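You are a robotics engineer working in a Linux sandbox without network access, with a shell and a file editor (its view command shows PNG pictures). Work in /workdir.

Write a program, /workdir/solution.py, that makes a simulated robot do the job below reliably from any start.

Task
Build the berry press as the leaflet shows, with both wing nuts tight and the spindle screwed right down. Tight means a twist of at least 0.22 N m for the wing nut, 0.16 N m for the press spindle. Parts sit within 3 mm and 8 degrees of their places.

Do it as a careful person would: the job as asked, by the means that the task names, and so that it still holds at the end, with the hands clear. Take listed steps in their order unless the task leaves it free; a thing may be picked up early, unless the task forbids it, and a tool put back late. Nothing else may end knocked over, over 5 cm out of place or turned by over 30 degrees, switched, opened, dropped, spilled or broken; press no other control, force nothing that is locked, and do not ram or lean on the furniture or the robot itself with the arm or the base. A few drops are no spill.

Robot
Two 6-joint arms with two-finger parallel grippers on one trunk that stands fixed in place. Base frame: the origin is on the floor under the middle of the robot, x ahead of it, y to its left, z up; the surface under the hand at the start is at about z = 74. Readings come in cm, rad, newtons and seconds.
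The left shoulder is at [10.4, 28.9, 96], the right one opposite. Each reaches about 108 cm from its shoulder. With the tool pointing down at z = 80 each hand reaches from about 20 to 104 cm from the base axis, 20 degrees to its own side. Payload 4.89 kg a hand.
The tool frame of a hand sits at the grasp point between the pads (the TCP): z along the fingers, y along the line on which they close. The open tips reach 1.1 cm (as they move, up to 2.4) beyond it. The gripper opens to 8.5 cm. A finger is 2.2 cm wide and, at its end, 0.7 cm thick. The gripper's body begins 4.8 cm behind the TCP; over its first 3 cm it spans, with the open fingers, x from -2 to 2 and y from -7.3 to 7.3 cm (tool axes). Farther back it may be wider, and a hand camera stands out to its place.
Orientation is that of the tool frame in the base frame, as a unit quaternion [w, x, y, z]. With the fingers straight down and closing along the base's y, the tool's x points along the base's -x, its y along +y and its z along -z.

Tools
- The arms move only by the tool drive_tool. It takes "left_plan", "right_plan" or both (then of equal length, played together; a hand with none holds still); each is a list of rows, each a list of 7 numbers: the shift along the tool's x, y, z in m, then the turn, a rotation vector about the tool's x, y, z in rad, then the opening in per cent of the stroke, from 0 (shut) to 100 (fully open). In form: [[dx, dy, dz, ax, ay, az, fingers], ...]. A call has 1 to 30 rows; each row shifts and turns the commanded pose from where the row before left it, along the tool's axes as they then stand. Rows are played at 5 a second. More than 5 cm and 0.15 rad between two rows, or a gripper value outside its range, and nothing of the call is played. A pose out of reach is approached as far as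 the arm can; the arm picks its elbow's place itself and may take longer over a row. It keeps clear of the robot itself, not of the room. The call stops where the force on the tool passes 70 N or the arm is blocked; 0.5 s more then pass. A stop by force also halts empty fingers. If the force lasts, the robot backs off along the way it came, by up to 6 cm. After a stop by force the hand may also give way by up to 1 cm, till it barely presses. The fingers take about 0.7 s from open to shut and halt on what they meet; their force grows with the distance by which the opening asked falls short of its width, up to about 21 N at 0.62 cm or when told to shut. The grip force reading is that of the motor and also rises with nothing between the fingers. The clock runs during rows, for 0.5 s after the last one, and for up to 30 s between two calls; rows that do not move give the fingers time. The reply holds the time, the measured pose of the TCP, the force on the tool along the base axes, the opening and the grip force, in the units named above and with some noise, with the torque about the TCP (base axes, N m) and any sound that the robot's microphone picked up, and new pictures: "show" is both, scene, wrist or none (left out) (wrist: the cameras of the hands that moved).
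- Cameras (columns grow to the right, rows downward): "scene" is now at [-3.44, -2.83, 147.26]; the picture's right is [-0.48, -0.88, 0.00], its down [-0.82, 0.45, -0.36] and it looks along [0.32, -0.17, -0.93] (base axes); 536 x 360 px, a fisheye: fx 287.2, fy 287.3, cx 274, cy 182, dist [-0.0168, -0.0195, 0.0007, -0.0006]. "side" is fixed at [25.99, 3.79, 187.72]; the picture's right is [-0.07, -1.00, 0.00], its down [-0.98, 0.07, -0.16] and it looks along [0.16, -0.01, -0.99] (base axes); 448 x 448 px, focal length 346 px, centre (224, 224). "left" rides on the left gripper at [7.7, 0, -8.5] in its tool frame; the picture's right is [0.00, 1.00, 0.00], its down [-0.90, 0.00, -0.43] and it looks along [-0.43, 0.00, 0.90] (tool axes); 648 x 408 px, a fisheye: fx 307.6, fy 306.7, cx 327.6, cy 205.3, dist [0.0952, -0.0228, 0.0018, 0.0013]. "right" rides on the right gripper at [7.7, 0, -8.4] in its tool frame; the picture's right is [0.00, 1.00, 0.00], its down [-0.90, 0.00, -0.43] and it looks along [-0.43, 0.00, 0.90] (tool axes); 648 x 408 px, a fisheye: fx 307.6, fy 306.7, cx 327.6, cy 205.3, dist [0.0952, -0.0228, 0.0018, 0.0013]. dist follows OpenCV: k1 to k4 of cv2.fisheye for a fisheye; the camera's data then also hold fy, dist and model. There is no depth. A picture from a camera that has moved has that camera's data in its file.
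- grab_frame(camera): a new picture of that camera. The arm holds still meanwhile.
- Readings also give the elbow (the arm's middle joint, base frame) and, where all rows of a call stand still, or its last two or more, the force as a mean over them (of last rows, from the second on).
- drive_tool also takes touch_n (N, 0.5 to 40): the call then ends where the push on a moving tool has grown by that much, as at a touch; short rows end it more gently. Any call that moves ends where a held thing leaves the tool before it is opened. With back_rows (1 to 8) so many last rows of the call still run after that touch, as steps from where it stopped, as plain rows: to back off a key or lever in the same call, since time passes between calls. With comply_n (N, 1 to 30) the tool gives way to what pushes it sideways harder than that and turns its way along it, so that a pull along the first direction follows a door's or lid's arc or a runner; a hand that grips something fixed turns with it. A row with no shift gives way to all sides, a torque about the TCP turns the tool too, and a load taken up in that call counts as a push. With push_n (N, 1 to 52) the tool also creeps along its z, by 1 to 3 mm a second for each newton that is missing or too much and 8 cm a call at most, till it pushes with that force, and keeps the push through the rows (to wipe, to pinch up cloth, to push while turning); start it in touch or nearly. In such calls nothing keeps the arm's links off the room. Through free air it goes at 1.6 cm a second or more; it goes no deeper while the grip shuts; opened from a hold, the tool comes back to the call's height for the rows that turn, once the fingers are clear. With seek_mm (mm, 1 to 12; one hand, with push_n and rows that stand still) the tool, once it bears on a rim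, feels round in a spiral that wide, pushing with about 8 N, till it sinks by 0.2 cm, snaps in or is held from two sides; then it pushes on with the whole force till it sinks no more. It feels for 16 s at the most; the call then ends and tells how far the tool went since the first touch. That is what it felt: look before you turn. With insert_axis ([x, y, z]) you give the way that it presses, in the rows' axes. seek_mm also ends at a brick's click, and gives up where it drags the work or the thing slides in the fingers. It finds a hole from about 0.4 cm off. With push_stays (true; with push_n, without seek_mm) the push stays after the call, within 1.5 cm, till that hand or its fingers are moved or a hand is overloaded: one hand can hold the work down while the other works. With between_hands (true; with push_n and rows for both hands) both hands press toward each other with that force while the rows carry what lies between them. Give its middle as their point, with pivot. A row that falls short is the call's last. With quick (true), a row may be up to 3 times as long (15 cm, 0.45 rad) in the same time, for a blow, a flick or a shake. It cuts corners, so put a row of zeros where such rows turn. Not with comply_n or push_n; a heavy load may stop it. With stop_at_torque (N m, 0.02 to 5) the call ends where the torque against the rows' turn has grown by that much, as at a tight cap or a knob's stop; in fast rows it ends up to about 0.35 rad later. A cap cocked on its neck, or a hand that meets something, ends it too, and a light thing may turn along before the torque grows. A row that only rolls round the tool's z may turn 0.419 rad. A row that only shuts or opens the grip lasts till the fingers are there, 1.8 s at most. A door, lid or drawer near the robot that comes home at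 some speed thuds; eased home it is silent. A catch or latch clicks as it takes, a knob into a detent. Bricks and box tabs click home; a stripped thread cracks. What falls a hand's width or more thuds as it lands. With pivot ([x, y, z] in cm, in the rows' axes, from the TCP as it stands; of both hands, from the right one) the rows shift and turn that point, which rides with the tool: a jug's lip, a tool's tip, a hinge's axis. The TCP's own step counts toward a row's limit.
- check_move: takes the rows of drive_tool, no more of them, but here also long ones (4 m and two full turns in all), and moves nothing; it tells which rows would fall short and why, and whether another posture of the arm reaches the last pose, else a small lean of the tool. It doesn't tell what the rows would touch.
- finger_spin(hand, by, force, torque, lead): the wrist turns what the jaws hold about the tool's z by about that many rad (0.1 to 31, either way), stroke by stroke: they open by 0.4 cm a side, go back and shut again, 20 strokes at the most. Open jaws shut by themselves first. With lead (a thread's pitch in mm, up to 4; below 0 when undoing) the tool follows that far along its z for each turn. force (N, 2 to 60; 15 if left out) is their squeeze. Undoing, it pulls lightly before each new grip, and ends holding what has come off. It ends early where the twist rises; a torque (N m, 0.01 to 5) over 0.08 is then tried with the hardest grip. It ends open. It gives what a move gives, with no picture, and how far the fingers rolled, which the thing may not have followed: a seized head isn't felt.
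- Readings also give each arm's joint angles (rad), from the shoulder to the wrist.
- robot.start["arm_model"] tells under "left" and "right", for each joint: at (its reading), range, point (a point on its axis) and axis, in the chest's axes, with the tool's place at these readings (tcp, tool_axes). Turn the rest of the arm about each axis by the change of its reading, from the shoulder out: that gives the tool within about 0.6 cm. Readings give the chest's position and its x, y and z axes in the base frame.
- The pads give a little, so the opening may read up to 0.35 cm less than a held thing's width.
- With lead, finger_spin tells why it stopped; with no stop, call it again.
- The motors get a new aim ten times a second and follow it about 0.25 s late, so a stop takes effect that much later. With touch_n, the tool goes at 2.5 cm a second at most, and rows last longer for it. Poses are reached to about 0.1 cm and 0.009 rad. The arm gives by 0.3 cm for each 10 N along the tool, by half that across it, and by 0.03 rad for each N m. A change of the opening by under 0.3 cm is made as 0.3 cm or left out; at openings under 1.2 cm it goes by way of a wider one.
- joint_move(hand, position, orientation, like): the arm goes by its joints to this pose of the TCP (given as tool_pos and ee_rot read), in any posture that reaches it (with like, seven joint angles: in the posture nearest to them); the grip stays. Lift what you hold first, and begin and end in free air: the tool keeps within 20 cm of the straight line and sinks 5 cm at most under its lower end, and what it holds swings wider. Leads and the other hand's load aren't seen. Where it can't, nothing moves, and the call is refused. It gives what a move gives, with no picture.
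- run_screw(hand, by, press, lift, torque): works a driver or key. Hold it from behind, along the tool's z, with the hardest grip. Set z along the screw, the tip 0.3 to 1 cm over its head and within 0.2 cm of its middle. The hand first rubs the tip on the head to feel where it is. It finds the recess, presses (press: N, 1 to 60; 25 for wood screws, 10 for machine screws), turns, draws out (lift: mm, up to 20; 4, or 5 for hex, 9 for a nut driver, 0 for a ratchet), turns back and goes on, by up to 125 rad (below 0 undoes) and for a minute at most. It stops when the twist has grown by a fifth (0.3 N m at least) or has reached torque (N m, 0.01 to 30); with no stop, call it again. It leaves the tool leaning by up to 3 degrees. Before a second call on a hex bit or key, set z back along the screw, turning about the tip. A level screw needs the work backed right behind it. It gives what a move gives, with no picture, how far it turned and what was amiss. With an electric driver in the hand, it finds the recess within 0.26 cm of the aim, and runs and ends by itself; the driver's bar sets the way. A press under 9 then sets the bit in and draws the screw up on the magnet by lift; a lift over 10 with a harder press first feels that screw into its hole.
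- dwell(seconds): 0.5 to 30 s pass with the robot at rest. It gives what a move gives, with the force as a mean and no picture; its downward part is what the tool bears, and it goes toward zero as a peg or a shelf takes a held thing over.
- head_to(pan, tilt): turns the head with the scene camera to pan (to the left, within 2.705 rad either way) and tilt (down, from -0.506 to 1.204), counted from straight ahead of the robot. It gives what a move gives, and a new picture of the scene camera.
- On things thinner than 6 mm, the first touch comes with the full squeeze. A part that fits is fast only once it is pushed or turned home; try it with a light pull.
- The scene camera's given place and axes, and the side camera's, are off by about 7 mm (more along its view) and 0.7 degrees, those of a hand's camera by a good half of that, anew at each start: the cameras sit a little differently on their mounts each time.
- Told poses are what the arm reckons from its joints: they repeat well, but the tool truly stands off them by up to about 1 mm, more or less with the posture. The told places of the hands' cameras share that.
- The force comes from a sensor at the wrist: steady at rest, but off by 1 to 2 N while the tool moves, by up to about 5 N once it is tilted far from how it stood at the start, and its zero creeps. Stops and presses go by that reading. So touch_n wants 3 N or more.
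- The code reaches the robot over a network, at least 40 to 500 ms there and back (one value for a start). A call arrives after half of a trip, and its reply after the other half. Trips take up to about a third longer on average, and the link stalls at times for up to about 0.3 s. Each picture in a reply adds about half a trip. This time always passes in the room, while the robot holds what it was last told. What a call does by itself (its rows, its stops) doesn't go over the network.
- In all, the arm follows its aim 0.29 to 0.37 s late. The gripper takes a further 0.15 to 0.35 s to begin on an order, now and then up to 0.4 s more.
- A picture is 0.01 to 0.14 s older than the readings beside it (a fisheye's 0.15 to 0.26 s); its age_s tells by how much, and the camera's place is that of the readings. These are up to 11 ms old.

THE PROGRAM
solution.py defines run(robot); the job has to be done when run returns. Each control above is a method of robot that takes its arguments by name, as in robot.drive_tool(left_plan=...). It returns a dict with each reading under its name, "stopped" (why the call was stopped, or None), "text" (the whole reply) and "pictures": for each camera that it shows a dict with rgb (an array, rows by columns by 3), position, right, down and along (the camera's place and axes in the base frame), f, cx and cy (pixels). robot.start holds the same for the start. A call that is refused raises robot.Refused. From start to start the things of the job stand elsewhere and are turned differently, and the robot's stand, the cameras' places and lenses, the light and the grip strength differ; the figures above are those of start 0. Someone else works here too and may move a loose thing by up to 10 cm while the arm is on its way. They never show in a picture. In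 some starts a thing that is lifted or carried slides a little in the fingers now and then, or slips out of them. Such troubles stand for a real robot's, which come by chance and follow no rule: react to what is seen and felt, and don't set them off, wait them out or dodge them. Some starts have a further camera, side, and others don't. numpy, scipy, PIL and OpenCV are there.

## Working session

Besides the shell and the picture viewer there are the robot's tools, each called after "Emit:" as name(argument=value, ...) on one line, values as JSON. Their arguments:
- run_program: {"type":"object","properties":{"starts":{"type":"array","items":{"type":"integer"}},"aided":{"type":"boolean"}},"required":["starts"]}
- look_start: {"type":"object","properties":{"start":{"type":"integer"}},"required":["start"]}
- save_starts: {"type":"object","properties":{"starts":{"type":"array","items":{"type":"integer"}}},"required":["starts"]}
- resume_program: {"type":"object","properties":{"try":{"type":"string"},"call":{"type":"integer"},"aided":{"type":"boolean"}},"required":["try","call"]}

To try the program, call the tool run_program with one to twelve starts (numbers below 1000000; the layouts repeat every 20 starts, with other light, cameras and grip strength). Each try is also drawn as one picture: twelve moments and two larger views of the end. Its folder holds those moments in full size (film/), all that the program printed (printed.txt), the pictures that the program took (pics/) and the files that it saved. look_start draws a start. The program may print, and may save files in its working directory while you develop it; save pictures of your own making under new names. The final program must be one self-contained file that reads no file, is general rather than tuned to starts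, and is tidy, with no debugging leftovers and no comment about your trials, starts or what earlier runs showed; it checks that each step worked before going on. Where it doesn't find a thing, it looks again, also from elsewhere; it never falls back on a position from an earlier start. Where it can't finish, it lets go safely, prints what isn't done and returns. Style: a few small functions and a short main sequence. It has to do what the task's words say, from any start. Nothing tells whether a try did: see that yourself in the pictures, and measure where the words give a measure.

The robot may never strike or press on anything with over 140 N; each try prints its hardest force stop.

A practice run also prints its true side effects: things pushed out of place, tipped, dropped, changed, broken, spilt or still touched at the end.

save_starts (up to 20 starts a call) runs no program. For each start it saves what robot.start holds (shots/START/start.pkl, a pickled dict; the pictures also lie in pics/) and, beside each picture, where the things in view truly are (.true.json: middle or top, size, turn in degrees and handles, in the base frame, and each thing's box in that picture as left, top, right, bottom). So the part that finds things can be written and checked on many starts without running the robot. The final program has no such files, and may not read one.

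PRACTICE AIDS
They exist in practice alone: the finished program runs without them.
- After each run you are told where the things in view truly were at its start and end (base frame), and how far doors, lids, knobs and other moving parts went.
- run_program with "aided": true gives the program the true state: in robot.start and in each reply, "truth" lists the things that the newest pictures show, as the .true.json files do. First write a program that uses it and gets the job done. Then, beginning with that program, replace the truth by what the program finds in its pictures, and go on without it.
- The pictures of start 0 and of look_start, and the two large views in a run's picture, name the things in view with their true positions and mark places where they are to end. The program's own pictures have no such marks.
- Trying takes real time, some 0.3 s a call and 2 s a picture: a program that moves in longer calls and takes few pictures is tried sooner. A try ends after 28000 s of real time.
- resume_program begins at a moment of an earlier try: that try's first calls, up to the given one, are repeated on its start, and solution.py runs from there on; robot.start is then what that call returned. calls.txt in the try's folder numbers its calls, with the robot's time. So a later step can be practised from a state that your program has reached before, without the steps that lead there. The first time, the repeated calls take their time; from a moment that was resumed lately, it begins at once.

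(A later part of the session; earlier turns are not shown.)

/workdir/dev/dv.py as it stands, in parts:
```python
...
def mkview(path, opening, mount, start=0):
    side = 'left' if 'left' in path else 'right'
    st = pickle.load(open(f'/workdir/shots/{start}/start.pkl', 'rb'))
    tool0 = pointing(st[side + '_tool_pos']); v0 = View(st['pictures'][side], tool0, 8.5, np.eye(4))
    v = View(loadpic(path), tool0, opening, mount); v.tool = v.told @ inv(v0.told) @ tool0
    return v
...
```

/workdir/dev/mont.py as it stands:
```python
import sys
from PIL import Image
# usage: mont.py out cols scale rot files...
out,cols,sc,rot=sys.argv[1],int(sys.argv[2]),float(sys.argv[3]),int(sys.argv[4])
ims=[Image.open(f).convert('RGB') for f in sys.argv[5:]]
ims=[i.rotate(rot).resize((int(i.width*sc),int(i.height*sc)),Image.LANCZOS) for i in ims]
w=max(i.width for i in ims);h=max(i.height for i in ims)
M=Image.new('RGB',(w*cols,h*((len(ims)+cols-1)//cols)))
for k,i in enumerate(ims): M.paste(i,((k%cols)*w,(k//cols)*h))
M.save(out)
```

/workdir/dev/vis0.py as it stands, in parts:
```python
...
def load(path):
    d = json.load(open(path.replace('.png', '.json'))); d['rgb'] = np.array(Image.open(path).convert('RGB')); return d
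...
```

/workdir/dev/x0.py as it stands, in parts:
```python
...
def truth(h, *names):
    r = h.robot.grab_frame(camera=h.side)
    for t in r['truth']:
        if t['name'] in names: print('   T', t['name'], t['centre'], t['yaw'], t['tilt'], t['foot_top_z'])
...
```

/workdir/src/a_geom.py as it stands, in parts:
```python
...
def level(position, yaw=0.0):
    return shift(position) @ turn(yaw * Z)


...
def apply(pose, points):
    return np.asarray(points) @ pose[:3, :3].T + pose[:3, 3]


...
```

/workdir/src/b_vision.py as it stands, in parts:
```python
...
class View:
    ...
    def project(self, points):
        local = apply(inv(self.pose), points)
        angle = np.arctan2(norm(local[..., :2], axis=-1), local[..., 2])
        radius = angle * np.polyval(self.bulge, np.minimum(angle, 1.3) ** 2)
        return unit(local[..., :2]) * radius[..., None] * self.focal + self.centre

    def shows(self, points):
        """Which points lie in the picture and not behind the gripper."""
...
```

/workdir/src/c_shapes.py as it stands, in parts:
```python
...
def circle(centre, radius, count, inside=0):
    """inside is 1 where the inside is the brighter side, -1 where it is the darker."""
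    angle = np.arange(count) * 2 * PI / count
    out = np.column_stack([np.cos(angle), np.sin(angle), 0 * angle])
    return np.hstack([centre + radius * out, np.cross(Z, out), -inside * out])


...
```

Emit:
run_program(starts=[30,31,32,33,34,35,36,37,38,39,41,49], aided=true)

```text
start 30: the program ran to its end; ended at 77 s after 45 calls; force stops 0; side effects: none; picture: runs/015_start30/film.png
truly, at the start (base frame, cm): press pan middle [66.1, -1.8, 81.6], turned -82.0 degrees; pressing plate middle [48.9, 18.6, 76.8], turned 160.0 degrees; oak stave middle [65.2, 31.5, 78.6], turned -88.0 degrees; oak stave middle [65.3, 26.5, 78.6], turned -88.0 degrees; oak stave middle [65.5, 21.5, 78.6], turned -88.0 degrees; oak stave middle [65.7, 16.5, 78.6], turned -88.0 degrees; oak stave middle [70.4, 31.6, 78.6], turned -88.0 degrees; oak stave middle [70.5, 26.7, 78.6], turned -88.0 degrees; oak stave middle [70.7, 21.7, 78.6], turned -88.0 degrees; oak stave middle [70.9, 16.7, 78.6], turned -88.0 degrees; steel hoop middle [64.5, -26.5, 74.9], turned -104.0 degrees; press beam middle [47.6, -1.0, 75.1], turned -83.0 degrees; wing nut middle [51.3, -30.6, 75.1], turned -56.0 degrees; wing nut middle [45.1, -31.0, 75.1], turned 63.0 degrees; press spindle middle [57.9, -50.4, 75.6], turned -171.0 degrees; stave rack middle [68.0, 24.1, 75.2], turned -88.0 degrees
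truly, at the end (base frame, cm): press pan middle [66.1, -1.8, 81.6], turned -82.0 degrees; pressing plate middle [48.9, 18.6, 76.8], turned 160.0 degrees; oak stave middle [65.2, 31.5, 78.6], turned -88.0 degrees; oak stave middle [65.3, 26.5, 78.6], turned -88.0 degrees; oak stave middle [65.5, 21.5, 78.6], turned -88.0 degrees; oak stave middle [65.7, 16.5, 78.6], turned -88.0 degrees; oak stave middle [70.4, 31.6, 78.6], turned -88.0 degrees; oak stave middle [70.5, 26.7, 78.6], turned -88.0 degrees; oak stave middle [70.7, 21.7, 78.6], turned -88.0 degrees; oak stave middle [70.9, 16.7, 78.6], turned -88.0 degrees; steel hoop middle [64.5, -26.5, 74.9], turned -104.0 degrees; press beam middle [47.6, -1.0, 75.1], turned -83.0 degrees; wing nut middle [51.3, -30.6, 75.1], turned -56.0 degrees; wing nut middle [45.1, -31.0, 75.1], turned 63.0 degrees; press spindle middle [57.9, -50.4, 75.6], turned -171.0 degrees; spindle block middle [62.0, -41.0, 76.8], turned -90.0 degrees
short left 0 -0.45 None

start 31: the program ran to its end; ended at 80 s after 45 calls; force stops 0; side effects: none; picture: runs/015_start31/film.png
truly, at the start (base frame, cm): press pan middle [48.3, 2.5, 81.6], turned -9.0 degrees; pressing plate middle [37.0, 25.1, 76.8], turned 166.0 degrees; oak stave middle [49.3, 37.8, 78.6], turned -76.0 degrees; oak stave middle [50.6, 33.0, 78.6], turned -76.0 degrees; oak stave middle [51.8, 28.1, 78.6], turned -76.0 degrees; oak stave middle [53.1, 23.3, 78.6], turned -76.0 degrees; oak stave middle [54.3, 39.1, 78.6], turned -76.0 degrees; oak stave middle [55.6, 34.3, 78.6], turned -76.0 degrees; oak stave middle [56.8, 29.4, 78.6], turned -76.0 degrees; oak stave middle [58.1, 24.6, 78.6], turned -76.0 degrees; steel hoop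 middle [55.8, -22.5, 74.9], turned -79.0 degrees; press beam middle [27.4, 17.4, 75.1], turned -94.0 degrees; wing nut middle [30.9, -4.5, 75.1], turned -58.0 degrees; wing nut middle [34.1, -18.7, 75.1], turned 67.0 degrees; press spindle middle [35.6, -41.9, 75.6], turned -167.0 degrees; press leaflet middle [78.9, 5.1, 87.3], turned -95.0 degrees
truly, at the end (base frame, cm): press pan middle [48.3, 2.5, 81.6], turned -9.0 degrees; pressing plate middle [37.0, 25.1, 76.8], turned 166.0 degrees; oak stave middle [49.3, 37.8, 78.6], turned -76.0 degrees; oak stave middle [50.6, 33.0, 78.6], turned -76.0 degrees; oak stave middle [51.8, 28.1, 78.6], turned -76.0 degrees; oak stave middle [53.1, 23.3, 78.6], turned -76.0 degrees; oak stave middle [54.3, 39.1, 78.6], turned -76.0 degrees; oak stave middle [55.6, 34.3, 78.6], turned -76.0 degrees; oak stave middle [56.8, 29.4, 78.6], turned -76.0 degrees; oak stave middle [58.1, 24.6, 78.6], turned -76.0 degrees; steel hoop middle [55.8, -22.5, 74.9], turned -79.0 degrees; press beam middle [27.4, 17.4, 75.1], turned -94.0 degrees; wing nut middle [30.9, -4.5, 75.1], turned -58.0 degrees; wing nut middle [34.1, -18.7, 75.1], turned 67.0 degrees; press spindle middle [35.6, -41.9, 75.6], turned -167.0 degrees; spindle block middle [47.0, -36.0, 76.8], turned -90.0 degrees

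start 32: the program ran to its end; ended at 84 s after 45 calls; force stops 0; side effects: none; picture: runs/015_start32/film.png
truly, at the start (base frame, cm): press pan middle [55.2, 1.4, 81.6], turned -119.0 degrees; pressing plate middle [34.6, 29.5, 76.8], turned 91.0 degrees; oak stave middle [60.5, 37.7, 78.6], turned -98.0 degrees; oak stave middle [59.8, 32.8, 78.6], turned -98.0 degrees; oak stave middle [59.1, 27.8, 78.6], turned -98.0 degrees; oak stave middle [58.4, 22.9, 78.6], turned -98.0 degrees; oak stave middle [65.6, 37.0, 78.6], turned -98.0 degrees; oak stave middle [64.9, 32.0, 78.6], turned -98.0 degrees; oak stave middle [64.2, 27.1, 78.6], turned -98.0 degrees; oak stave middle [63.5, 22.1, 78.6], turned -98.0 degrees; steel hoop middle [56.2, -22.7, 74.9], turned -82.0 degrees; press beam middle [35.5, 10.4, 75.1], turned 98.0 degrees; wing nut middle [43.6, -24.8, 75.1], turned 92.0 degrees; wing nut middle [36.8, -24.3, 75.1], turned -55.0 degrees; press spindle middle [59.6, -43.3, 75.6], turned -167.0 degrees; press leaflet middle [82.4, -0.4, 87.3], turned -92.0 degrees
truly, at the end (base frame, cm): press pan middle [55.2, 1.4, 81.6], turned -119.0 degrees; pressing plate middle [34.6, 29.5, 76.8], turned 91.0 degrees; oak stave middle [60.5, 37.7, 78.6], turned -98.0 degrees; oak stave middle [59.8, 32.8, 78.6], turned -98.0 degrees; oak stave middle [59.1, 27.8, 78.6], turned -98.0 degrees; oak stave middle [58.4, 22.9, 78.6], turned -98.0 degrees; oak stave middle [65.6, 37.0, 78.6], turned -98.0 degrees; oak stave middle [64.9, 32.0, 78.6], turned -98.0 degrees; oak stave middle [64.2, 27.1, 78.6], turned -98.0 degrees; oak stave middle [63.5, 22.1, 78.6], turned -98.0 degrees; steel hoop middle [56.2, -22.7, 74.9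], turned -82.0 degrees; press beam middle [35.5, 10.4, 75.1], turned 98.0 degrees; wing nut middle [43.6, -24.8, 75.1], turned 92.0 degrees; wing nut middle [36.8, -24.3, 75.1], turned -55.0 degrees; press spindle middle [59.6, -43.3, 75.6], turned -167.0 degrees; spindle block middle [52.0, -36.0, 76.8], turned -90.0 degrees

start 33: the program ran to its end; ended at 75 s after 45 calls; force stops 0; side effects: none; picture: runs/015_start33/film.png
truly, at the start (base frame, cm): press pan middle [56.7, -7.6, 81.6], turned -5.0 degrees; pressing plate middle [37.1, 9.7, 76.8], turned 104.0 degrees; oak stave middle [59.5, 28.0, 78.6], turned -115.0 degrees; oak stave middle [57.4, 23.4, 78.6], turned -115.0 degrees; oak stave middle [55.3, 18.9, 78.6], turned -115.0 degrees; oak stave middle [53.2, 14.4, 78.6], turned -115.0 degrees; oak stave middle [64.2, 25.8, 78.6], turned -115.0 degrees; oak stave middle [62.1, 21.3, 78.6], turned -115.0 degrees; oak stave middle [60.0, 16.7, 78.6], turned -115.0 degrees; oak stave middle [57.9, 12.2, 78.6], turned -115.0 degrees; steel hoop middle [50.2, -30.3, 74.9], turned -178.0 degrees; press beam middle [36.4, -9.9, 75.1], turned 71.0 degrees; wing nut middle [37.8, -35.8, 75.1], turned 40.0 degrees; wing nut middle [41.1, -46.1, 75.1], turned 145.0 degrees; press spindle middle [52.9, -48.0, 75.8], turned 144.0 degrees; stave rack middle [58.7, 20.1, 75.2], turned -115.0 degrees
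truly, at the end (base frame, cm): press pan middle [56.7, -7.6, 81.6], turned -5.0 degrees; pressing plate middle [37.1, 9.7, 76.8], turned 104.0 degrees; oak stave middle [59.5, 28.0, 78.6], turned -115.0 degrees; oak stave middle [57.4, 23.4, 78.6], turned -115.0 degrees; oak stave middle [55.3, 18.9, 78.6], turned -115.0 degrees; oak stave middle [53.2, 14.4, 78.6], turned -115.0 degrees; oak stave middle [64.2, 25.8, 78.6], turned -115.0 degrees; oak stave middle [62.1, 21.3, 78.6], turned -115.0 degrees; oak stave middle [60.0, 16.7, 78.6], turned -115.0 degrees; oak stave middle [57.9, 12.2, 78.6], turned -115.0 degrees; steel hoop middle [50.2, -30.3, 74.9], turned -178.0 degrees; press beam middle [36.4, -9.9, 75.1], turned 71.0 degrees; wing nut middle [37.8, -35.8, 75.1], turned 40.0 degrees; wing nut middle [41.1, -46.1, 75.1], turned 145.0 degrees; press spindle middle [52.9, -48.0, 75.8], turned 144.0 degrees; spindle block middle [57.8, -47.0, 76.8], turned -94.0 degrees

start 34: the program ran to its end; ended at 80 s after 45 calls; force stops 0; side effects: none; picture: runs/015_start34/film.png
truly, at the start (base frame, cm): press pan middle [41.6, -7.2, 81.6], turned -89.0 degrees; pressing plate middle [30.5, 12.4, 76.8], turned -11.0 degrees; oak stave middle [48.7, 28.3, 78.6], turned -89.0 degrees; oak stave middle [48.8, 23.3, 78.6], turned -89.0 degrees; oak stave middle [49.0, 18.3, 78.6], turned -89.0 degrees; oak stave middle [49.1, 13.3, 78.6], turned -89.0 degrees; oak stave middle [53.9, 28.4, 78.6], turned -89.0 degrees; oak stave middle [54.0, 23.4, 78.6], turned -89.0 degrees; oak stave middle [54.2, 18.4, 78.6], turned -89.0 degrees; oak stave middle [54.3, 13.4, 78.6], turned -89.0 degrees; steel hoop middle [49.8, -29.9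, 74.9], turned 126.0 degrees; press beam middle [25.3, -10.6, 75.1], turned -99.0 degrees; wing nut middle [35.8, -30.2, 75.1], turned 11.0 degrees; wing nut middle [25.1, -43.7, 75.1], turned -156.0 degrees; press spindle middle [57.6, -51.4, 75.6], turned 155.0 degrees; press leaflet middle [75.9, -5.7, 87.3], turned -92.0 degrees
truly, at the end (base frame, cm): press pan middle [41.6, -7.2, 81.6], turned -89.0 degrees; pressing plate middle [30.5, 12.4, 76.8], turned -11.0 degrees; oak stave middle [48.7, 28.3, 78.6], turned -89.0 degrees; oak stave middle [48.8, 23.3, 78.6], turned -89.0 degrees; oak stave middle [49.0, 18.3, 78.6], turned -89.0 degrees; oak stave middle [49.1, 13.3, 78.6], turned -89.0 degrees; oak stave middle [53.9, 28.4, 78.6], turned -89.0 degrees; oak stave middle [54.0, 23.4, 78.6], turned -89.0 degrees; oak stave middle [54.2, 18.4, 78.6], turned -89.0 degrees; oak stave middle [54.3, 13.4, 78.6], turned -89.0 degrees; steel hoop middle [49.8, -29.9, 74.9], turned 126.0 degrees; press beam middle [25.3, -10.6, 75.1], turned -99.0 degrees; wing nut middle [35.8, -30.2, 75.1], turned 11.0 degrees; wing nut middle [25.1, -43.7, 75.1], turned -156.0 degrees; press spindle middle [57.6, -51.4, 75.6], turned 155.0 degrees; spindle block middle [42.0, -46.0, 76.8], turned -90.0 degrees

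start 35: the program ran to its end; ended at 73 s after 45 calls; force stops 0; side effects: none; picture: runs/015_start35/film.png
truly, at the start (base frame, cm): press pan middle [52.2, 1.5, 81.6], turned -97.0 degrees; pressing plate middle [33.0, 35.4, 76.8], turned -161.0 degrees; oak stave middle [53.1, 39.7, 78.6], turned -105.0 degrees; oak stave middle [51.8, 34.9, 78.6], turned -105.0 degrees; oak stave middle [50.5, 30.1, 78.6], turned -105.0 degrees; oak stave middle [49.3, 25.2, 78.6], turned -105.0 degrees; oak stave middle [58.1, 38.4, 78.6], turned -105.0 degrees; oak stave middle [56.9, 33.5, 78.6], turned -105.0 degrees; oak stave middle [55.6, 28.7, 78.6], turned -105.0 degrees; oak stave middle [54.3, 23.9, 78.6], turned -105.0 degrees; steel hoop middle [53.0, -21.7, 74.9], turned -110.0 degrees; press beam middle [33.9, 10.3, 75.1], turned -102.0 degrees; wing nut middle [32.0, -7.3, 75.1], turned -41.0 degrees; wing nut middle [36.3, -21.0, 75.1], turned -163.0 degrees; press spindle middle [55.4, -46.7, 75.6], turned -6.0 degrees; press leaflet middle [79.8, 2.3, 87.3], turned -86.0 degrees
truly, at the end (base frame, cm): press pan middle [52.2, 1.5, 81.6], turned -97.0 degrees; pressing plate middle [33.0, 35.4, 76.8], turned -161.0 degrees; oak stave middle [53.1, 39.7, 78.6], turned -105.0 degrees; oak stave middle [51.8, 34.9, 78.6], turned -105.0 degrees; oak stave middle [50.5, 30.1, 78.6], turned -105.0 degrees; oak stave middle [49.3, 25.2, 78.6], turned -105.0 degrees; oak stave middle [58.1, 38.4, 78.6], turned -105.0 degrees; oak stave middle [56.9, 33.5, 78.6], turned -105.0 degrees; oak stave middle [55.6, 28.7, 78.6], turned -105.0 degrees; oak stave middle [54.3, 23.9, 78.6], turned -105.0 degrees; steel hoop middle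 [53.0, -21.7, 74.9], turned -110.0 degrees; press beam middle [33.9, 10.3, 75.1], turned -102.0 degrees; wing nut middle [32.0, -7.3, 75.1], turned -41.0 degrees; wing nut middle [36.3, -21.0, 75.1], turned -163.0 degrees; press spindle middle [55.4, -46.7, 75.6], turned -6.0 degrees; spindle block middle [47.0, -36.0, 76.8], turned -90.0 degrees

start 36: the program ran to its end; ended at 89 s after 45 calls; force stops 0; side effects: none; picture: runs/015_start36/film.png
truly, at the start (base frame, cm): press pan middle [46.8, 4.0, 81.6], turned 89.0 degrees; pressing plate middle [31.5, 25.4, 76.8], turned -2.0 degrees; oak stave middle [46.9, 35.7, 78.6], turned -73.0 degrees; oak stave middle [48.4, 30.9, 78.6], turned -73.0 degrees; oak stave middle [49.8, 26.1, 78.6], turned -73.0 degrees; oak stave middle [51.3, 21.3, 78.6], turned -73.0 degrees; oak stave middle [51.9, 37.2, 78.6], turned -73.0 degrees; oak stave middle [53.4, 32.4, 78.6], turned -73.0 degrees; oak stave middle [54.8, 27.6, 78.6], turned -73.0 degrees; oak stave middle [56.2, 22.8, 78.6], turned -73.0 degrees; steel hoop middle [49.7, -20.3, 74.9], turned -88.0 degrees; press beam middle [32.0, 2.2, 75.1], turned -85.0 degrees; wing nut middle [37.6, -25.0, 75.1], turned 110.0 degrees; wing nut middle [30.4, -23.8, 75.1], turned -78.0 degrees; press spindle middle [51.7, -44.2, 75.6], turned -118.0 degrees; press leaflet middle [79.3, 7.1, 87.3], turned -92.0 degrees
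truly, at the end (base frame, cm): press pan middle [46.8, 4.0, 81.6], turned 89.0 degrees; pressing plate middle [31.5, 25.4, 76.8], turned -2.0 degrees; oak stave middle [46.9, 35.7, 78.6], turned -73.0 degrees; oak stave middle [48.4, 30.9, 78.6], turned -73.0 degrees; oak stave middle [49.8, 26.1, 78.6], turned -73.0 degrees; oak stave middle [51.3, 21.3, 78.6], turned -73.0 degrees; oak stave middle [51.9, 37.2, 78.6], turned -73.0 degrees; oak stave middle [53.4, 32.4, 78.6], turned -73.0 degrees; oak stave middle [54.8, 27.6, 78.6], turned -73.0 degrees; oak stave middle [56.2, 22.8, 78.6], turned -73.0 degrees; steel hoop middle [49.7, -20.3, 74.9], turned -88.0 degrees; press beam middle [32.0, 2.2, 75.1], turned -85.0 degrees; wing nut middle [37.6, -25.0, 75.1], turned 110.0 degrees; wing nut middle [30.4, -23.8, 75.1], turned -78.0 degrees; press spindle middle [51.7, -44.2, 75.6], turned -118.0 degrees; spindle block middle [56.8, -38.2, 76.8], turned -97.0 degrees

start 37: the program ran to its end; ended at 73 s after 45 calls; force stops 0; side effects: none; picture: runs/015_start37/film.png
truly, at the start (base frame, cm): press pan middle [47.0, -4.5, 81.6], turned 89.0 degrees; pressing plate middle [27.9, 8.0, 76.8], turned -33.0 degrees; oak stave middle [47.0, 32.0, 78.6], turned -101.0 degrees; oak stave middle [46.0, 27.1, 78.6], turned -101.0 degrees; oak stave middle [45.1, 22.2, 78.6], turned -101.0 degrees; oak stave middle [44.1, 17.3, 78.6], turned -101.0 degrees; oak stave middle [52.1, 31.0, 78.6], turned -101.0 degrees; oak stave middle [51.1, 26.1, 78.6], turned -101.0 degrees; oak stave middle [50.2, 21.2, 78.6], turned -101.0 degrees; oak stave middle [49.2, 16.3, 78.6], turned -101.0 degrees; steel hoop middle [52.8, -28.3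, 74.9], turned -77.0 degrees; press beam middle [27.7, -24.6, 75.1], turned -84.0 degrees; wing nut middle [40.4, -19.4, 75.1], turned 1.0 degrees; wing nut middle [37.3, -25.3, 75.1], turned 47.0 degrees; press spindle middle [60.0, -40.5, 75.6], turned 103.0 degrees; stave rack middle [48.1, 24.1, 75.2], turned -101.0 degrees
truly, at the end (base frame, cm): press pan middle [47.0, -4.5, 81.6], turned 89.0 degrees; pressing plate middle [27.9, 8.0, 76.8], turned -33.0 degrees; oak stave middle [47.0, 32.0, 78.6], turned -101.0 degrees; oak stave middle [46.0, 27.1, 78.6], turned -101.0 degrees; oak stave middle [45.1, 22.2, 78.6], turned -101.0 degrees; oak stave middle [44.1, 17.3, 78.6], turned -101.0 degrees; oak stave middle [52.1, 31.0, 78.6], turned -101.0 degrees; oak stave middle [51.1, 26.1, 78.6], turned -101.0 degrees; oak stave middle [50.2, 21.2, 78.6], turned -101.0 degrees; oak stave middle [49.2, 16.3, 78.6], turned -101.0 degrees; steel hoop middle [52.8, -28.3, 74.9], turned -77.0 degrees; press beam middle [27.7, -24.6, 75.1], turned -84.0 degrees; wing nut middle [40.4, -19.4, 75.1], turned 1.0 degrees; wing nut middle [37.3, -25.3, 75.1], turned 47.0 degrees; press spindle middle [60.0, -40.5, 75.6], turned 103.0 degrees; spindle block middle [42.0, -41.0, 76.8], turned -90.0 degrees

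start 38: the program ran to its end; ended at 80 s after 45 calls; force stops 0; side effects: none; picture: runs/015_start38/film.png
truly, at the start (base frame, cm): press pan middle [56.7, -7.2, 81.6], turned -97.0 degrees; pressing plate middle [44.5, 24.9, 76.8], turned -116.0 degrees; oak stave middle [63.2, 29.0, 78.6], turned -88.0 degrees; oak stave middle [63.3, 24.0, 78.6], turned -88.0 degrees; oak stave middle [63.5, 19.0, 78.6], turned -88.0 degrees; oak stave middle [63.7, 14.0, 78.6], turned -88.0 degrees; oak stave middle [68.4, 29.2, 78.6], turned -88.0 degrees; oak stave middle [68.5, 24.2, 78.6], turned -88.0 degrees; oak stave middle [68.7, 19.2, 78.6], turned -88.0 degrees; oak stave middle [68.9, 14.2, 78.6], turned -88.0 degrees; steel hoop middle [52.9, -30.9, 74.9], turned 105.0 degrees; press beam middle [38.9, -4.7, 75.1], turned 102.0 degrees; wing nut middle [44.2, -44.6, 75.1], turned 150.0 degrees; wing nut middle [35.0, -28.3, 75.1], turned 174.0 degrees; press spindle middle [35.0, -48.0, 75.6], turned -118.0 degrees; press leaflet middle [86.1, -8.9, 87.3], turned -94.0 degrees
truly, at the end (base frame, cm): press pan middle [56.7, -7.2, 81.6], turned -97.0 degrees; pressing plate middle [44.5, 24.9, 76.8], turned -116.0 degrees; oak stave middle [63.2, 29.0, 78.6], turned -88.0 degrees; oak stave middle [63.3, 24.0, 78.6], turned -88.0 degrees; oak stave middle [63.5, 19.0, 78.6], turned -88.0 degrees; oak stave middle [63.7, 14.0, 78.6], turned -88.0 degrees; oak stave middle [68.4, 29.2, 78.6], turned -88.0 degrees; oak stave middle [68.5, 24.2, 78.6], turned -88.0 degrees; oak stave middle [68.7, 19.2, 78.6], turned -88.0 degrees; oak stave middle [68.9, 14.2, 78.6], turned -88.0 degrees; steel hoop middle [52.9, -30.9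, 74.9], turned 105.0 degrees; press beam middle [38.9, -4.7, 75.1], turned 102.0 degrees; wing nut middle [44.2, -44.6, 75.1], turned 150.0 degrees; wing nut middle [35.0, -28.3, 75.1], turned 174.0 degrees; press spindle middle [35.0, -48.0, 75.6], turned -118.0 degrees; spindle block middle [52.0, -46.0, 76.8], turned -90.0 degrees

start 39: the program ran to its end; ended at 77 s after 45 calls; force stops 0; side effects: none; picture: runs/015_start39/film.png
truly, at the start (base frame, cm): press pan middle [53.0, -14.5, 81.6], turned -96.0 degrees; pressing plate middle [37.8, 11.2, 76.8], turned -113.0 degrees; oak stave middle [55.9, 30.1, 78.6], turned -114.0 degrees; oak stave middle [53.9, 25.5, 78.6], turned -114.0 degrees; oak stave middle [51.9, 20.9, 78.6], turned -114.0 degrees; oak stave middle [49.9, 16.4, 78.6], turned -114.0 degrees; oak stave middle [60.6, 28.0, 78.6], turned -114.0 degrees; oak stave middle [58.6, 23.4, 78.6], turned -114.0 degrees; oak stave middle [56.6, 18.9, 78.6], turned -114.0 degrees; oak stave middle [54.7, 14.3, 78.6], turned -114.0 degrees; steel hoop middle [52.1, -35.3, 74.9], turned 89.0 degrees; press beam middle [37.9, -17.9, 75.1], turned -94.0 degrees; wing nut middle [39.3, -36.9, 75.1], turned 36.0 degrees; wing nut middle [38.8, -45.5, 75.1], turned 100.0 degrees; press spindle middle [55.3, -55.5, 75.6], turned 13.0 degrees; press leaflet middle [80.3, -17.3, 87.3], turned -75.0 degrees
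truly, at the end (base frame, cm): press pan middle [53.0, -14.5, 81.6], turned -96.0 degrees; pressing plate middle [37.8, 11.2, 76.8], turned -113.0 degrees; oak stave middle [55.9, 30.1, 78.6], turned -114.0 degrees; oak stave middle [53.9, 25.5, 78.6], turned -114.0 degrees; oak stave middle [51.9, 20.9, 78.6], turned -114.0 degrees; oak stave middle [49.9, 16.4, 78.6], turned -114.0 degrees; oak stave middle [60.6, 28.0, 78.6], turned -114.0 degrees; oak stave middle [58.6, 23.4, 78.6], turned -114.0 degrees; oak stave middle [56.6, 18.9, 78.6], turned -114.0 degrees; oak stave middle [54.7, 14.3, 78.6], turned -114.0 degrees; steel hoop middle [52.1, -35.3, 74.9], turned 89.0 degrees; press beam middle [37.9, -17.9, 75.1], turned -94.0 degrees; wing nut middle [39.3, -36.9, 75.1], turned 36.0 degrees; wing nut middle [38.8, -45.5, 75.1], turned 100.0 degrees; press spindle middle [55.3, -55.5, 75.6], turned 13.0 degrees; spindle block middle [52.0, -46.0, 76.8], turned -90.0 degrees
short left 0 -0.45 None

start 41: the program ran to its end; ended at 90 s after 45 calls; force stops 0; side effects: none; picture: runs/015_start41/film.png
truly, at the start (base frame, cm): press pan middle [46.8, -7.6, 81.6], turned -84.0 degrees; pressing plate middle [35.7, 27.2, 76.8], turned -123.0 degrees; oak stave middle [48.6, 26.2, 78.6], turned -70.0 degrees; oak stave middle [50.3, 21.5, 78.6], turned -70.0 degrees; oak stave middle [52.0, 16.8, 78.6], turned -70.0 degrees; oak stave middle [53.7, 12.1, 78.6], turned -70.0 degrees; oak stave middle [53.5, 28.0, 78.6], turned -70.0 degrees; oak stave middle [55.2, 23.3, 78.6], turned -70.0 degrees; oak stave middle [56.9, 18.6, 78.6], turned -70.0 degrees; oak stave middle [58.6, 13.9, 78.6], turned -70.0 degrees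; steel hoop middle [46.6, -31.9, 74.9], turned 117.0 degrees; press beam middle [25.7, 3.3, 75.1], turned 76.0 degrees; wing nut middle [33.1, -32.5, 75.1], turned -66.0 degrees; wing nut middle [28.4, -35.6, 75.1], turned -98.0 degrees; press spindle middle [46.4, -50.2, 75.6], turned 2.0 degrees; press leaflet middle [75.3, -3.7, 87.3], turned -90.0 degrees
truly, at the end (base frame, cm): press pan middle [46.8, -7.6, 81.6], turned -84.0 degrees; pressing plate middle [35.7, 27.2, 76.8], turned -123.0 degrees; oak stave middle [48.6, 26.2, 78.6], turned -70.0 degrees; oak stave middle [50.3, 21.5, 78.6], turned -70.0 degrees; oak stave middle [52.0, 16.8, 78.6], turned -70.0 degrees; oak stave middle [53.7, 12.1, 78.6], turned -70.0 degrees; oak stave middle [53.5, 28.0, 78.6], turned -70.0 degrees; oak stave middle [55.2, 23.3, 78.6], turned -70.0 degrees; oak stave middle [56.9, 18.6, 78.6], turned -70.0 degrees; oak stave middle [58.6, 13.9, 78.6], turned -70.0 degrees; steel hoop middle [46.6, -31.9, 74.9], turned 117.0 degrees; press beam middle [25.7, 3.3, 75.1], turned 76.0 degrees; wing nut middle [33.1, -32.5, 75.1], turned -66.0 degrees; wing nut middle [28.4, -35.6, 75.1], turned -98.0 degrees; press spindle middle [46.4, -50.2, 75.6], turned 2.0 degrees; spindle block middle [45.1, -45.8, 76.8], turned -59.0 degrees

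start 49: the program ran to its end; ended at 68 s after 45 calls; force stops 0; side effects: none; picture: runs/015_start49/film.png
truly, at the start (base frame, cm): press pan middle [50.3, -9.7, 81.6], turned 72.0 degrees; pressing plate middle [35.1, 21.4, 76.8], turned -143.0 degrees; oak stave middle [51.0, 22.3, 78.6], turned -58.0 degrees; oak stave middle [53.6, 18.0, 78.6], turned -58.0 degrees; oak stave middle [56.2, 13.8, 78.6], turned -58.0 degrees; oak stave middle [58.9, 9.5, 78.6], turned -58.0 degrees; oak stave middle [55.4, 25.0, 78.6], turned -58.0 degrees; oak stave middle [58.1, 20.8, 78.6], turned -58.0 degrees; oak stave middle [60.7, 16.5, 78.6], turned -58.0 degrees; oak stave middle [63.3, 12.2, 78.6], turned -58.0 degrees; steel hoop middle [47.7, -33.6, 74.9], turned 84.0 degrees; press beam middle [31.7, 1.5, 75.1], turned 96.0 degrees; wing nut middle [36.8, -28.4, 75.1], turned -59.0 degrees; wing nut middle [28.3, -27.3, 75.1], turned -52.0 degrees; press spindle middle [56.3, -54.1, 75.6], turned -108.0 degrees; stave rack middle [57.1, 17.3, 75.2], turned -58.0 degrees
truly, at the end (base frame, cm): press pan middle [50.3, -9.7, 81.6], turned 72.0 degrees; pressing plate middle [35.1, 21.4, 76.8], turned -143.0 degrees; oak stave middle [51.0, 22.3, 78.6], turned -58.0 degrees; oak stave middle [53.6, 18.0, 78.6], turned -58.0 degrees; oak stave middle [56.2, 13.8, 78.6], turned -58.0 degrees; oak stave middle [58.9, 9.5, 78.6], turned -58.0 degrees; oak stave middle [55.4, 25.0, 78.6], turned -58.0 degrees; oak stave middle [58.1, 20.8, 78.6], turned -58.0 degrees; oak stave middle [60.7, 16.5, 78.6], turned -58.0 degrees; oak stave middle [63.3, 12.2, 78.6], turned -58.0 degrees; steel hoop middle [47.7, -33.6, 74.9], turned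 84.0 degrees; press beam middle [31.7, 1.5, 75.1], turned 96.0 degrees; wing nut middle [36.8, -28.4, 75.1], turned -59.0 degrees; wing nut middle [28.3, -27.3, 75.1], turned -52.0 degrees; press spindle middle [56.3, -54.1, 75.6], turned -108.0 degrees; spindle block middle [55.5, -47.8, 76.8], turned -67.0 degrees
```

```bash
cd /workdir; python3 dev/mont.py dev/a.png 4 0.65 180 $(for d in runs/015_*; do ls $d/pics/*.png | tail -1; done)
```

```text
(no output)
```

View /workdir/dev/a.png

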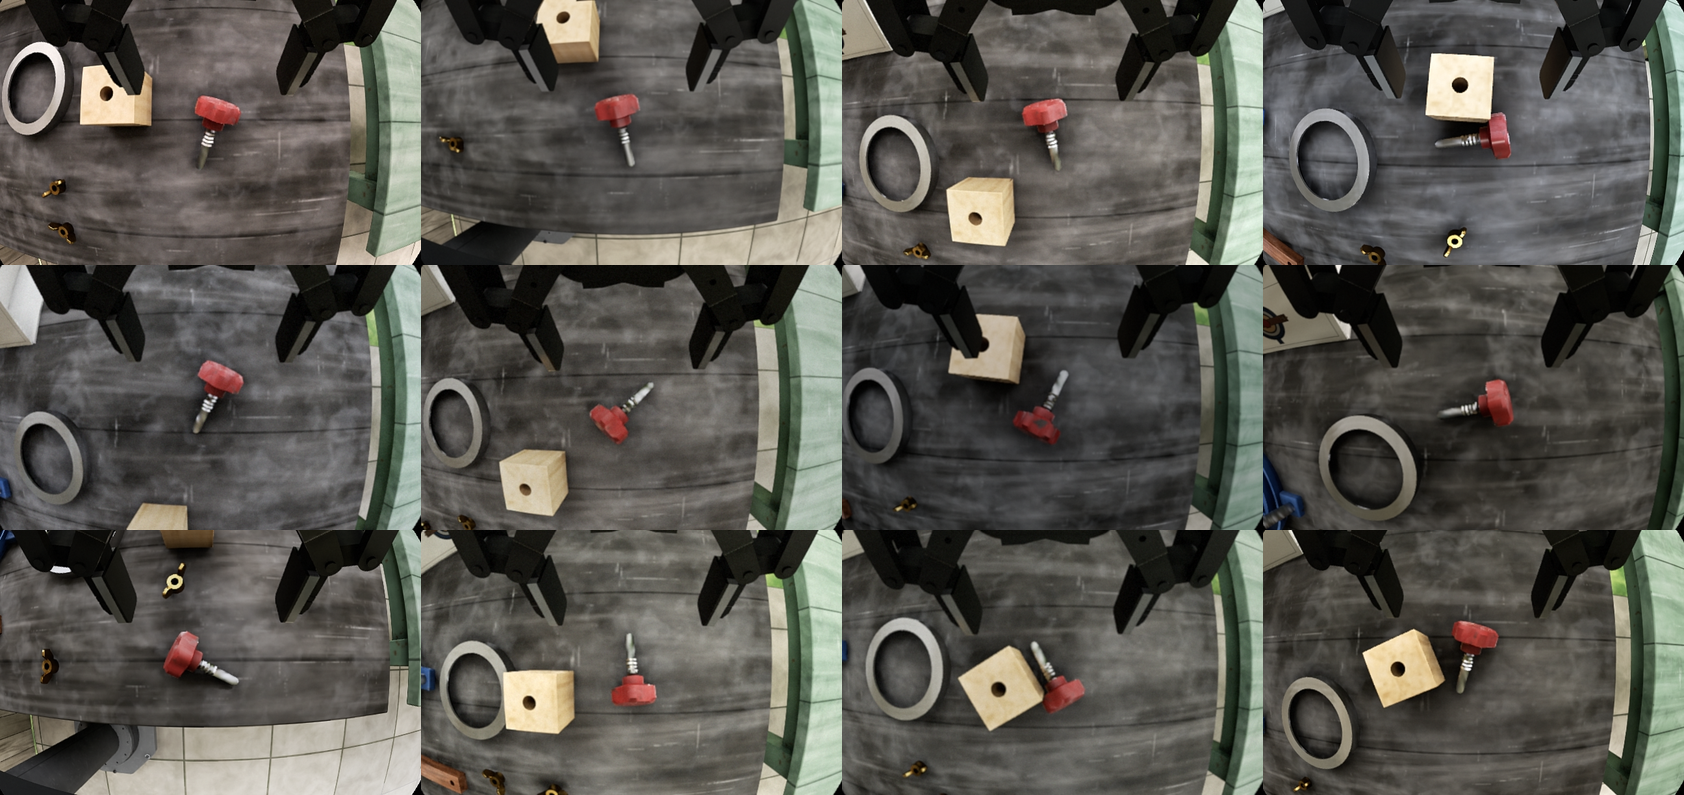

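```bash
cd /workdir && cat >> dev/dv.py <<'EOF'
def startno(d): return int(d.rstrip('/').split('start')[-1].split('/')[0])
def views_of(d, opening=8.5, mounts={}):
    fs = [f for f in sorted(glob.glob(d + '/pics/*.png')) if '/000_' not in f]
    return [mkview(f, opening, mounts.get('left' if 'left' in f else 'right', np.eye(4)), startno(d) % 20) for f in fs]
def truths(d):
    out = {}
    for t in json.load(open(d + '/truth.json')): out.setdefault(t['name'], []).append(t)
    return out
EOF
cat > dev/t4.py <<'EOF'
from dv import *
import collections
S = collections.defaultdict(list)
pts = {'press pan': ([[x, y + 1.3, 3.4] for x in (-2, 0, 2) for y in (-2, 0, 2)]), 'stave rack': [[x, 0, 2.35] for x in (-9.8, -5, 0, 5, 9.8)], 'pressing plate': circle(1.35 * Z, 3.5, 8)[:, :3], 'steel hoop': circle(1.8 * Z, 5.6, 12)[:, :3], 'press beam': [[x, 0, 1.75] for x in (-8, -6, -4, 4, 6, 8)], 'spindle block': circle(5.6 * Z, 1.7, 8)[:, :3], 'wing nut': circle(1.3 * Z, .6, 8)[:, :3], 'press leaflet': [[x, -6, 6] for x in range(-15, 16, 3)]}
for d in sorted(glob.glob('../runs/01[35]_*')):
    T = truths(d)
    for v in views_of(d)[:2 if '013' in d else 4]:
        G = np.array([[x, y, 74] for x in range(30, 70, 2) for y in range(-60, 60, 2)], float); G = G[v.shows(G)]
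        uv = np.rint(v.project(G)).astype(int); c = v.rgb[uv[:, 1], uv[:, 0]]; med = np.median(c, 0); S['med'].append(med[None]); S['table'].append(c / med)
        for n, p in pts.items():
            for t in T.get(n, []):
                P = apply(level([*t['centre'][:2], 74], np.radians(t['yaw'])), p); P = P[v.shows(P)]
                if len(P) > 3:
                    uv = np.rint(v.project(P)).astype(int); S[n].append(np.median(v.rgb[uv[:, 1], uv[:, 0]] / med, 0)[None])
for n, c in S.items():
    c = np.vstack(c) + 1e-3; q = [2, 10, 50, 90, 98]
    print(n, len(c), 'max', np.percentile(c.max(1), q).round(2), 'lnR/G', np.percentile(np.log(c[:, 0] / c[:, 1]), q).round(2), 'lnG/B', np.percentile(np.log(c[:, 1] / c[:, 2]), q).round(2))
EOF
cd dev; python3 t4.py; cat ../runs/015_start30/pics/$(ls ../runs/015_start30/pics | grep json | grep -v true | tail -1)
```

```text
med 68 max [51.69 59.7  71.5  86.3  96.98] lnR/G [-0.04 -0.01  0.03  0.11  0.16] lnG/B [-0.02  0.01  0.07  0.1   0.14]
table 64222 max [0.29 0.59 1.05 2.1  3.2 ] lnR/G [-0.5  -0.05  0.01  0.09  0.36] lnG/B [-0.59 -0.07  0.    0.16  0.47]
press pan 59 max [2.05 2.16 2.49 2.89 3.15] lnR/G [-0.47 -0.46 -0.41 -0.31 -0.23] lnG/B [-0.55 -0.53 -0.48 -0.36 -0.26]
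stave rack 44 max [1.33 1.61 2.26 2.56 2.71] lnR/G [0.11 0.14 0.21 0.29 0.4 ] lnG/B [0.22 0.25 0.32 0.49 0.77]
pressing plate 61 max [2.19 2.6  3.08 3.59 3.82] lnR/G [-0.01  0.01  0.06  0.09  0.12] lnG/B [0.09 0.11 0.15 0.19 0.23]
steel hoop 68 max [1.66 1.97 3.13 3.85 4.83] lnR/G [-0.11 -0.07 -0.03  0.01  0.03] lnG/B [-0.12 -0.08 -0.06  0.    0.02]
press beam 62 max [1.72 1.8  2.06 2.32 2.46] lnR/G [0.19 0.31 0.37 0.43 0.46] lnG/B [0.1  0.17 0.29 0.35 0.36]
spindle block 31 max [1.45 2.69 3.26 3.93 4.13] lnR/G [-0.06 -0.04  0.01  0.08  0.1 ] lnG/B [0.02 0.02 0.06 0.11 0.22]
wing nut 132 max [0.42 0.68 1.08 1.76 2.39] lnR/G [-0.    0.05  0.17  0.32  0.56] lnG/B [0.   0.12 0.36 0.97 1.69]
press leaflet 27 max [0.34 1.32 2.03 2.39 2.69] lnR/G [-0.03 -0.01  0.02  0.05  0.32] lnG/B [0.02 0.04 0.08 0.12 0.26]
{"position": [58.46, -50.5, 96.43], "right": [0.0031, 1.0, -0.0044], "down": [1.0, -0.0031, 0.0038], "along": [0.0038, -0.0044, -1.0], "f": 307.6, "cx": 327.6, "cy": 205.3, "fy": 306.7, "dist": [0.0952, -0.0228, 0.0018, 0.0013], "model": "fisheye", "age_s": 0.164}
```

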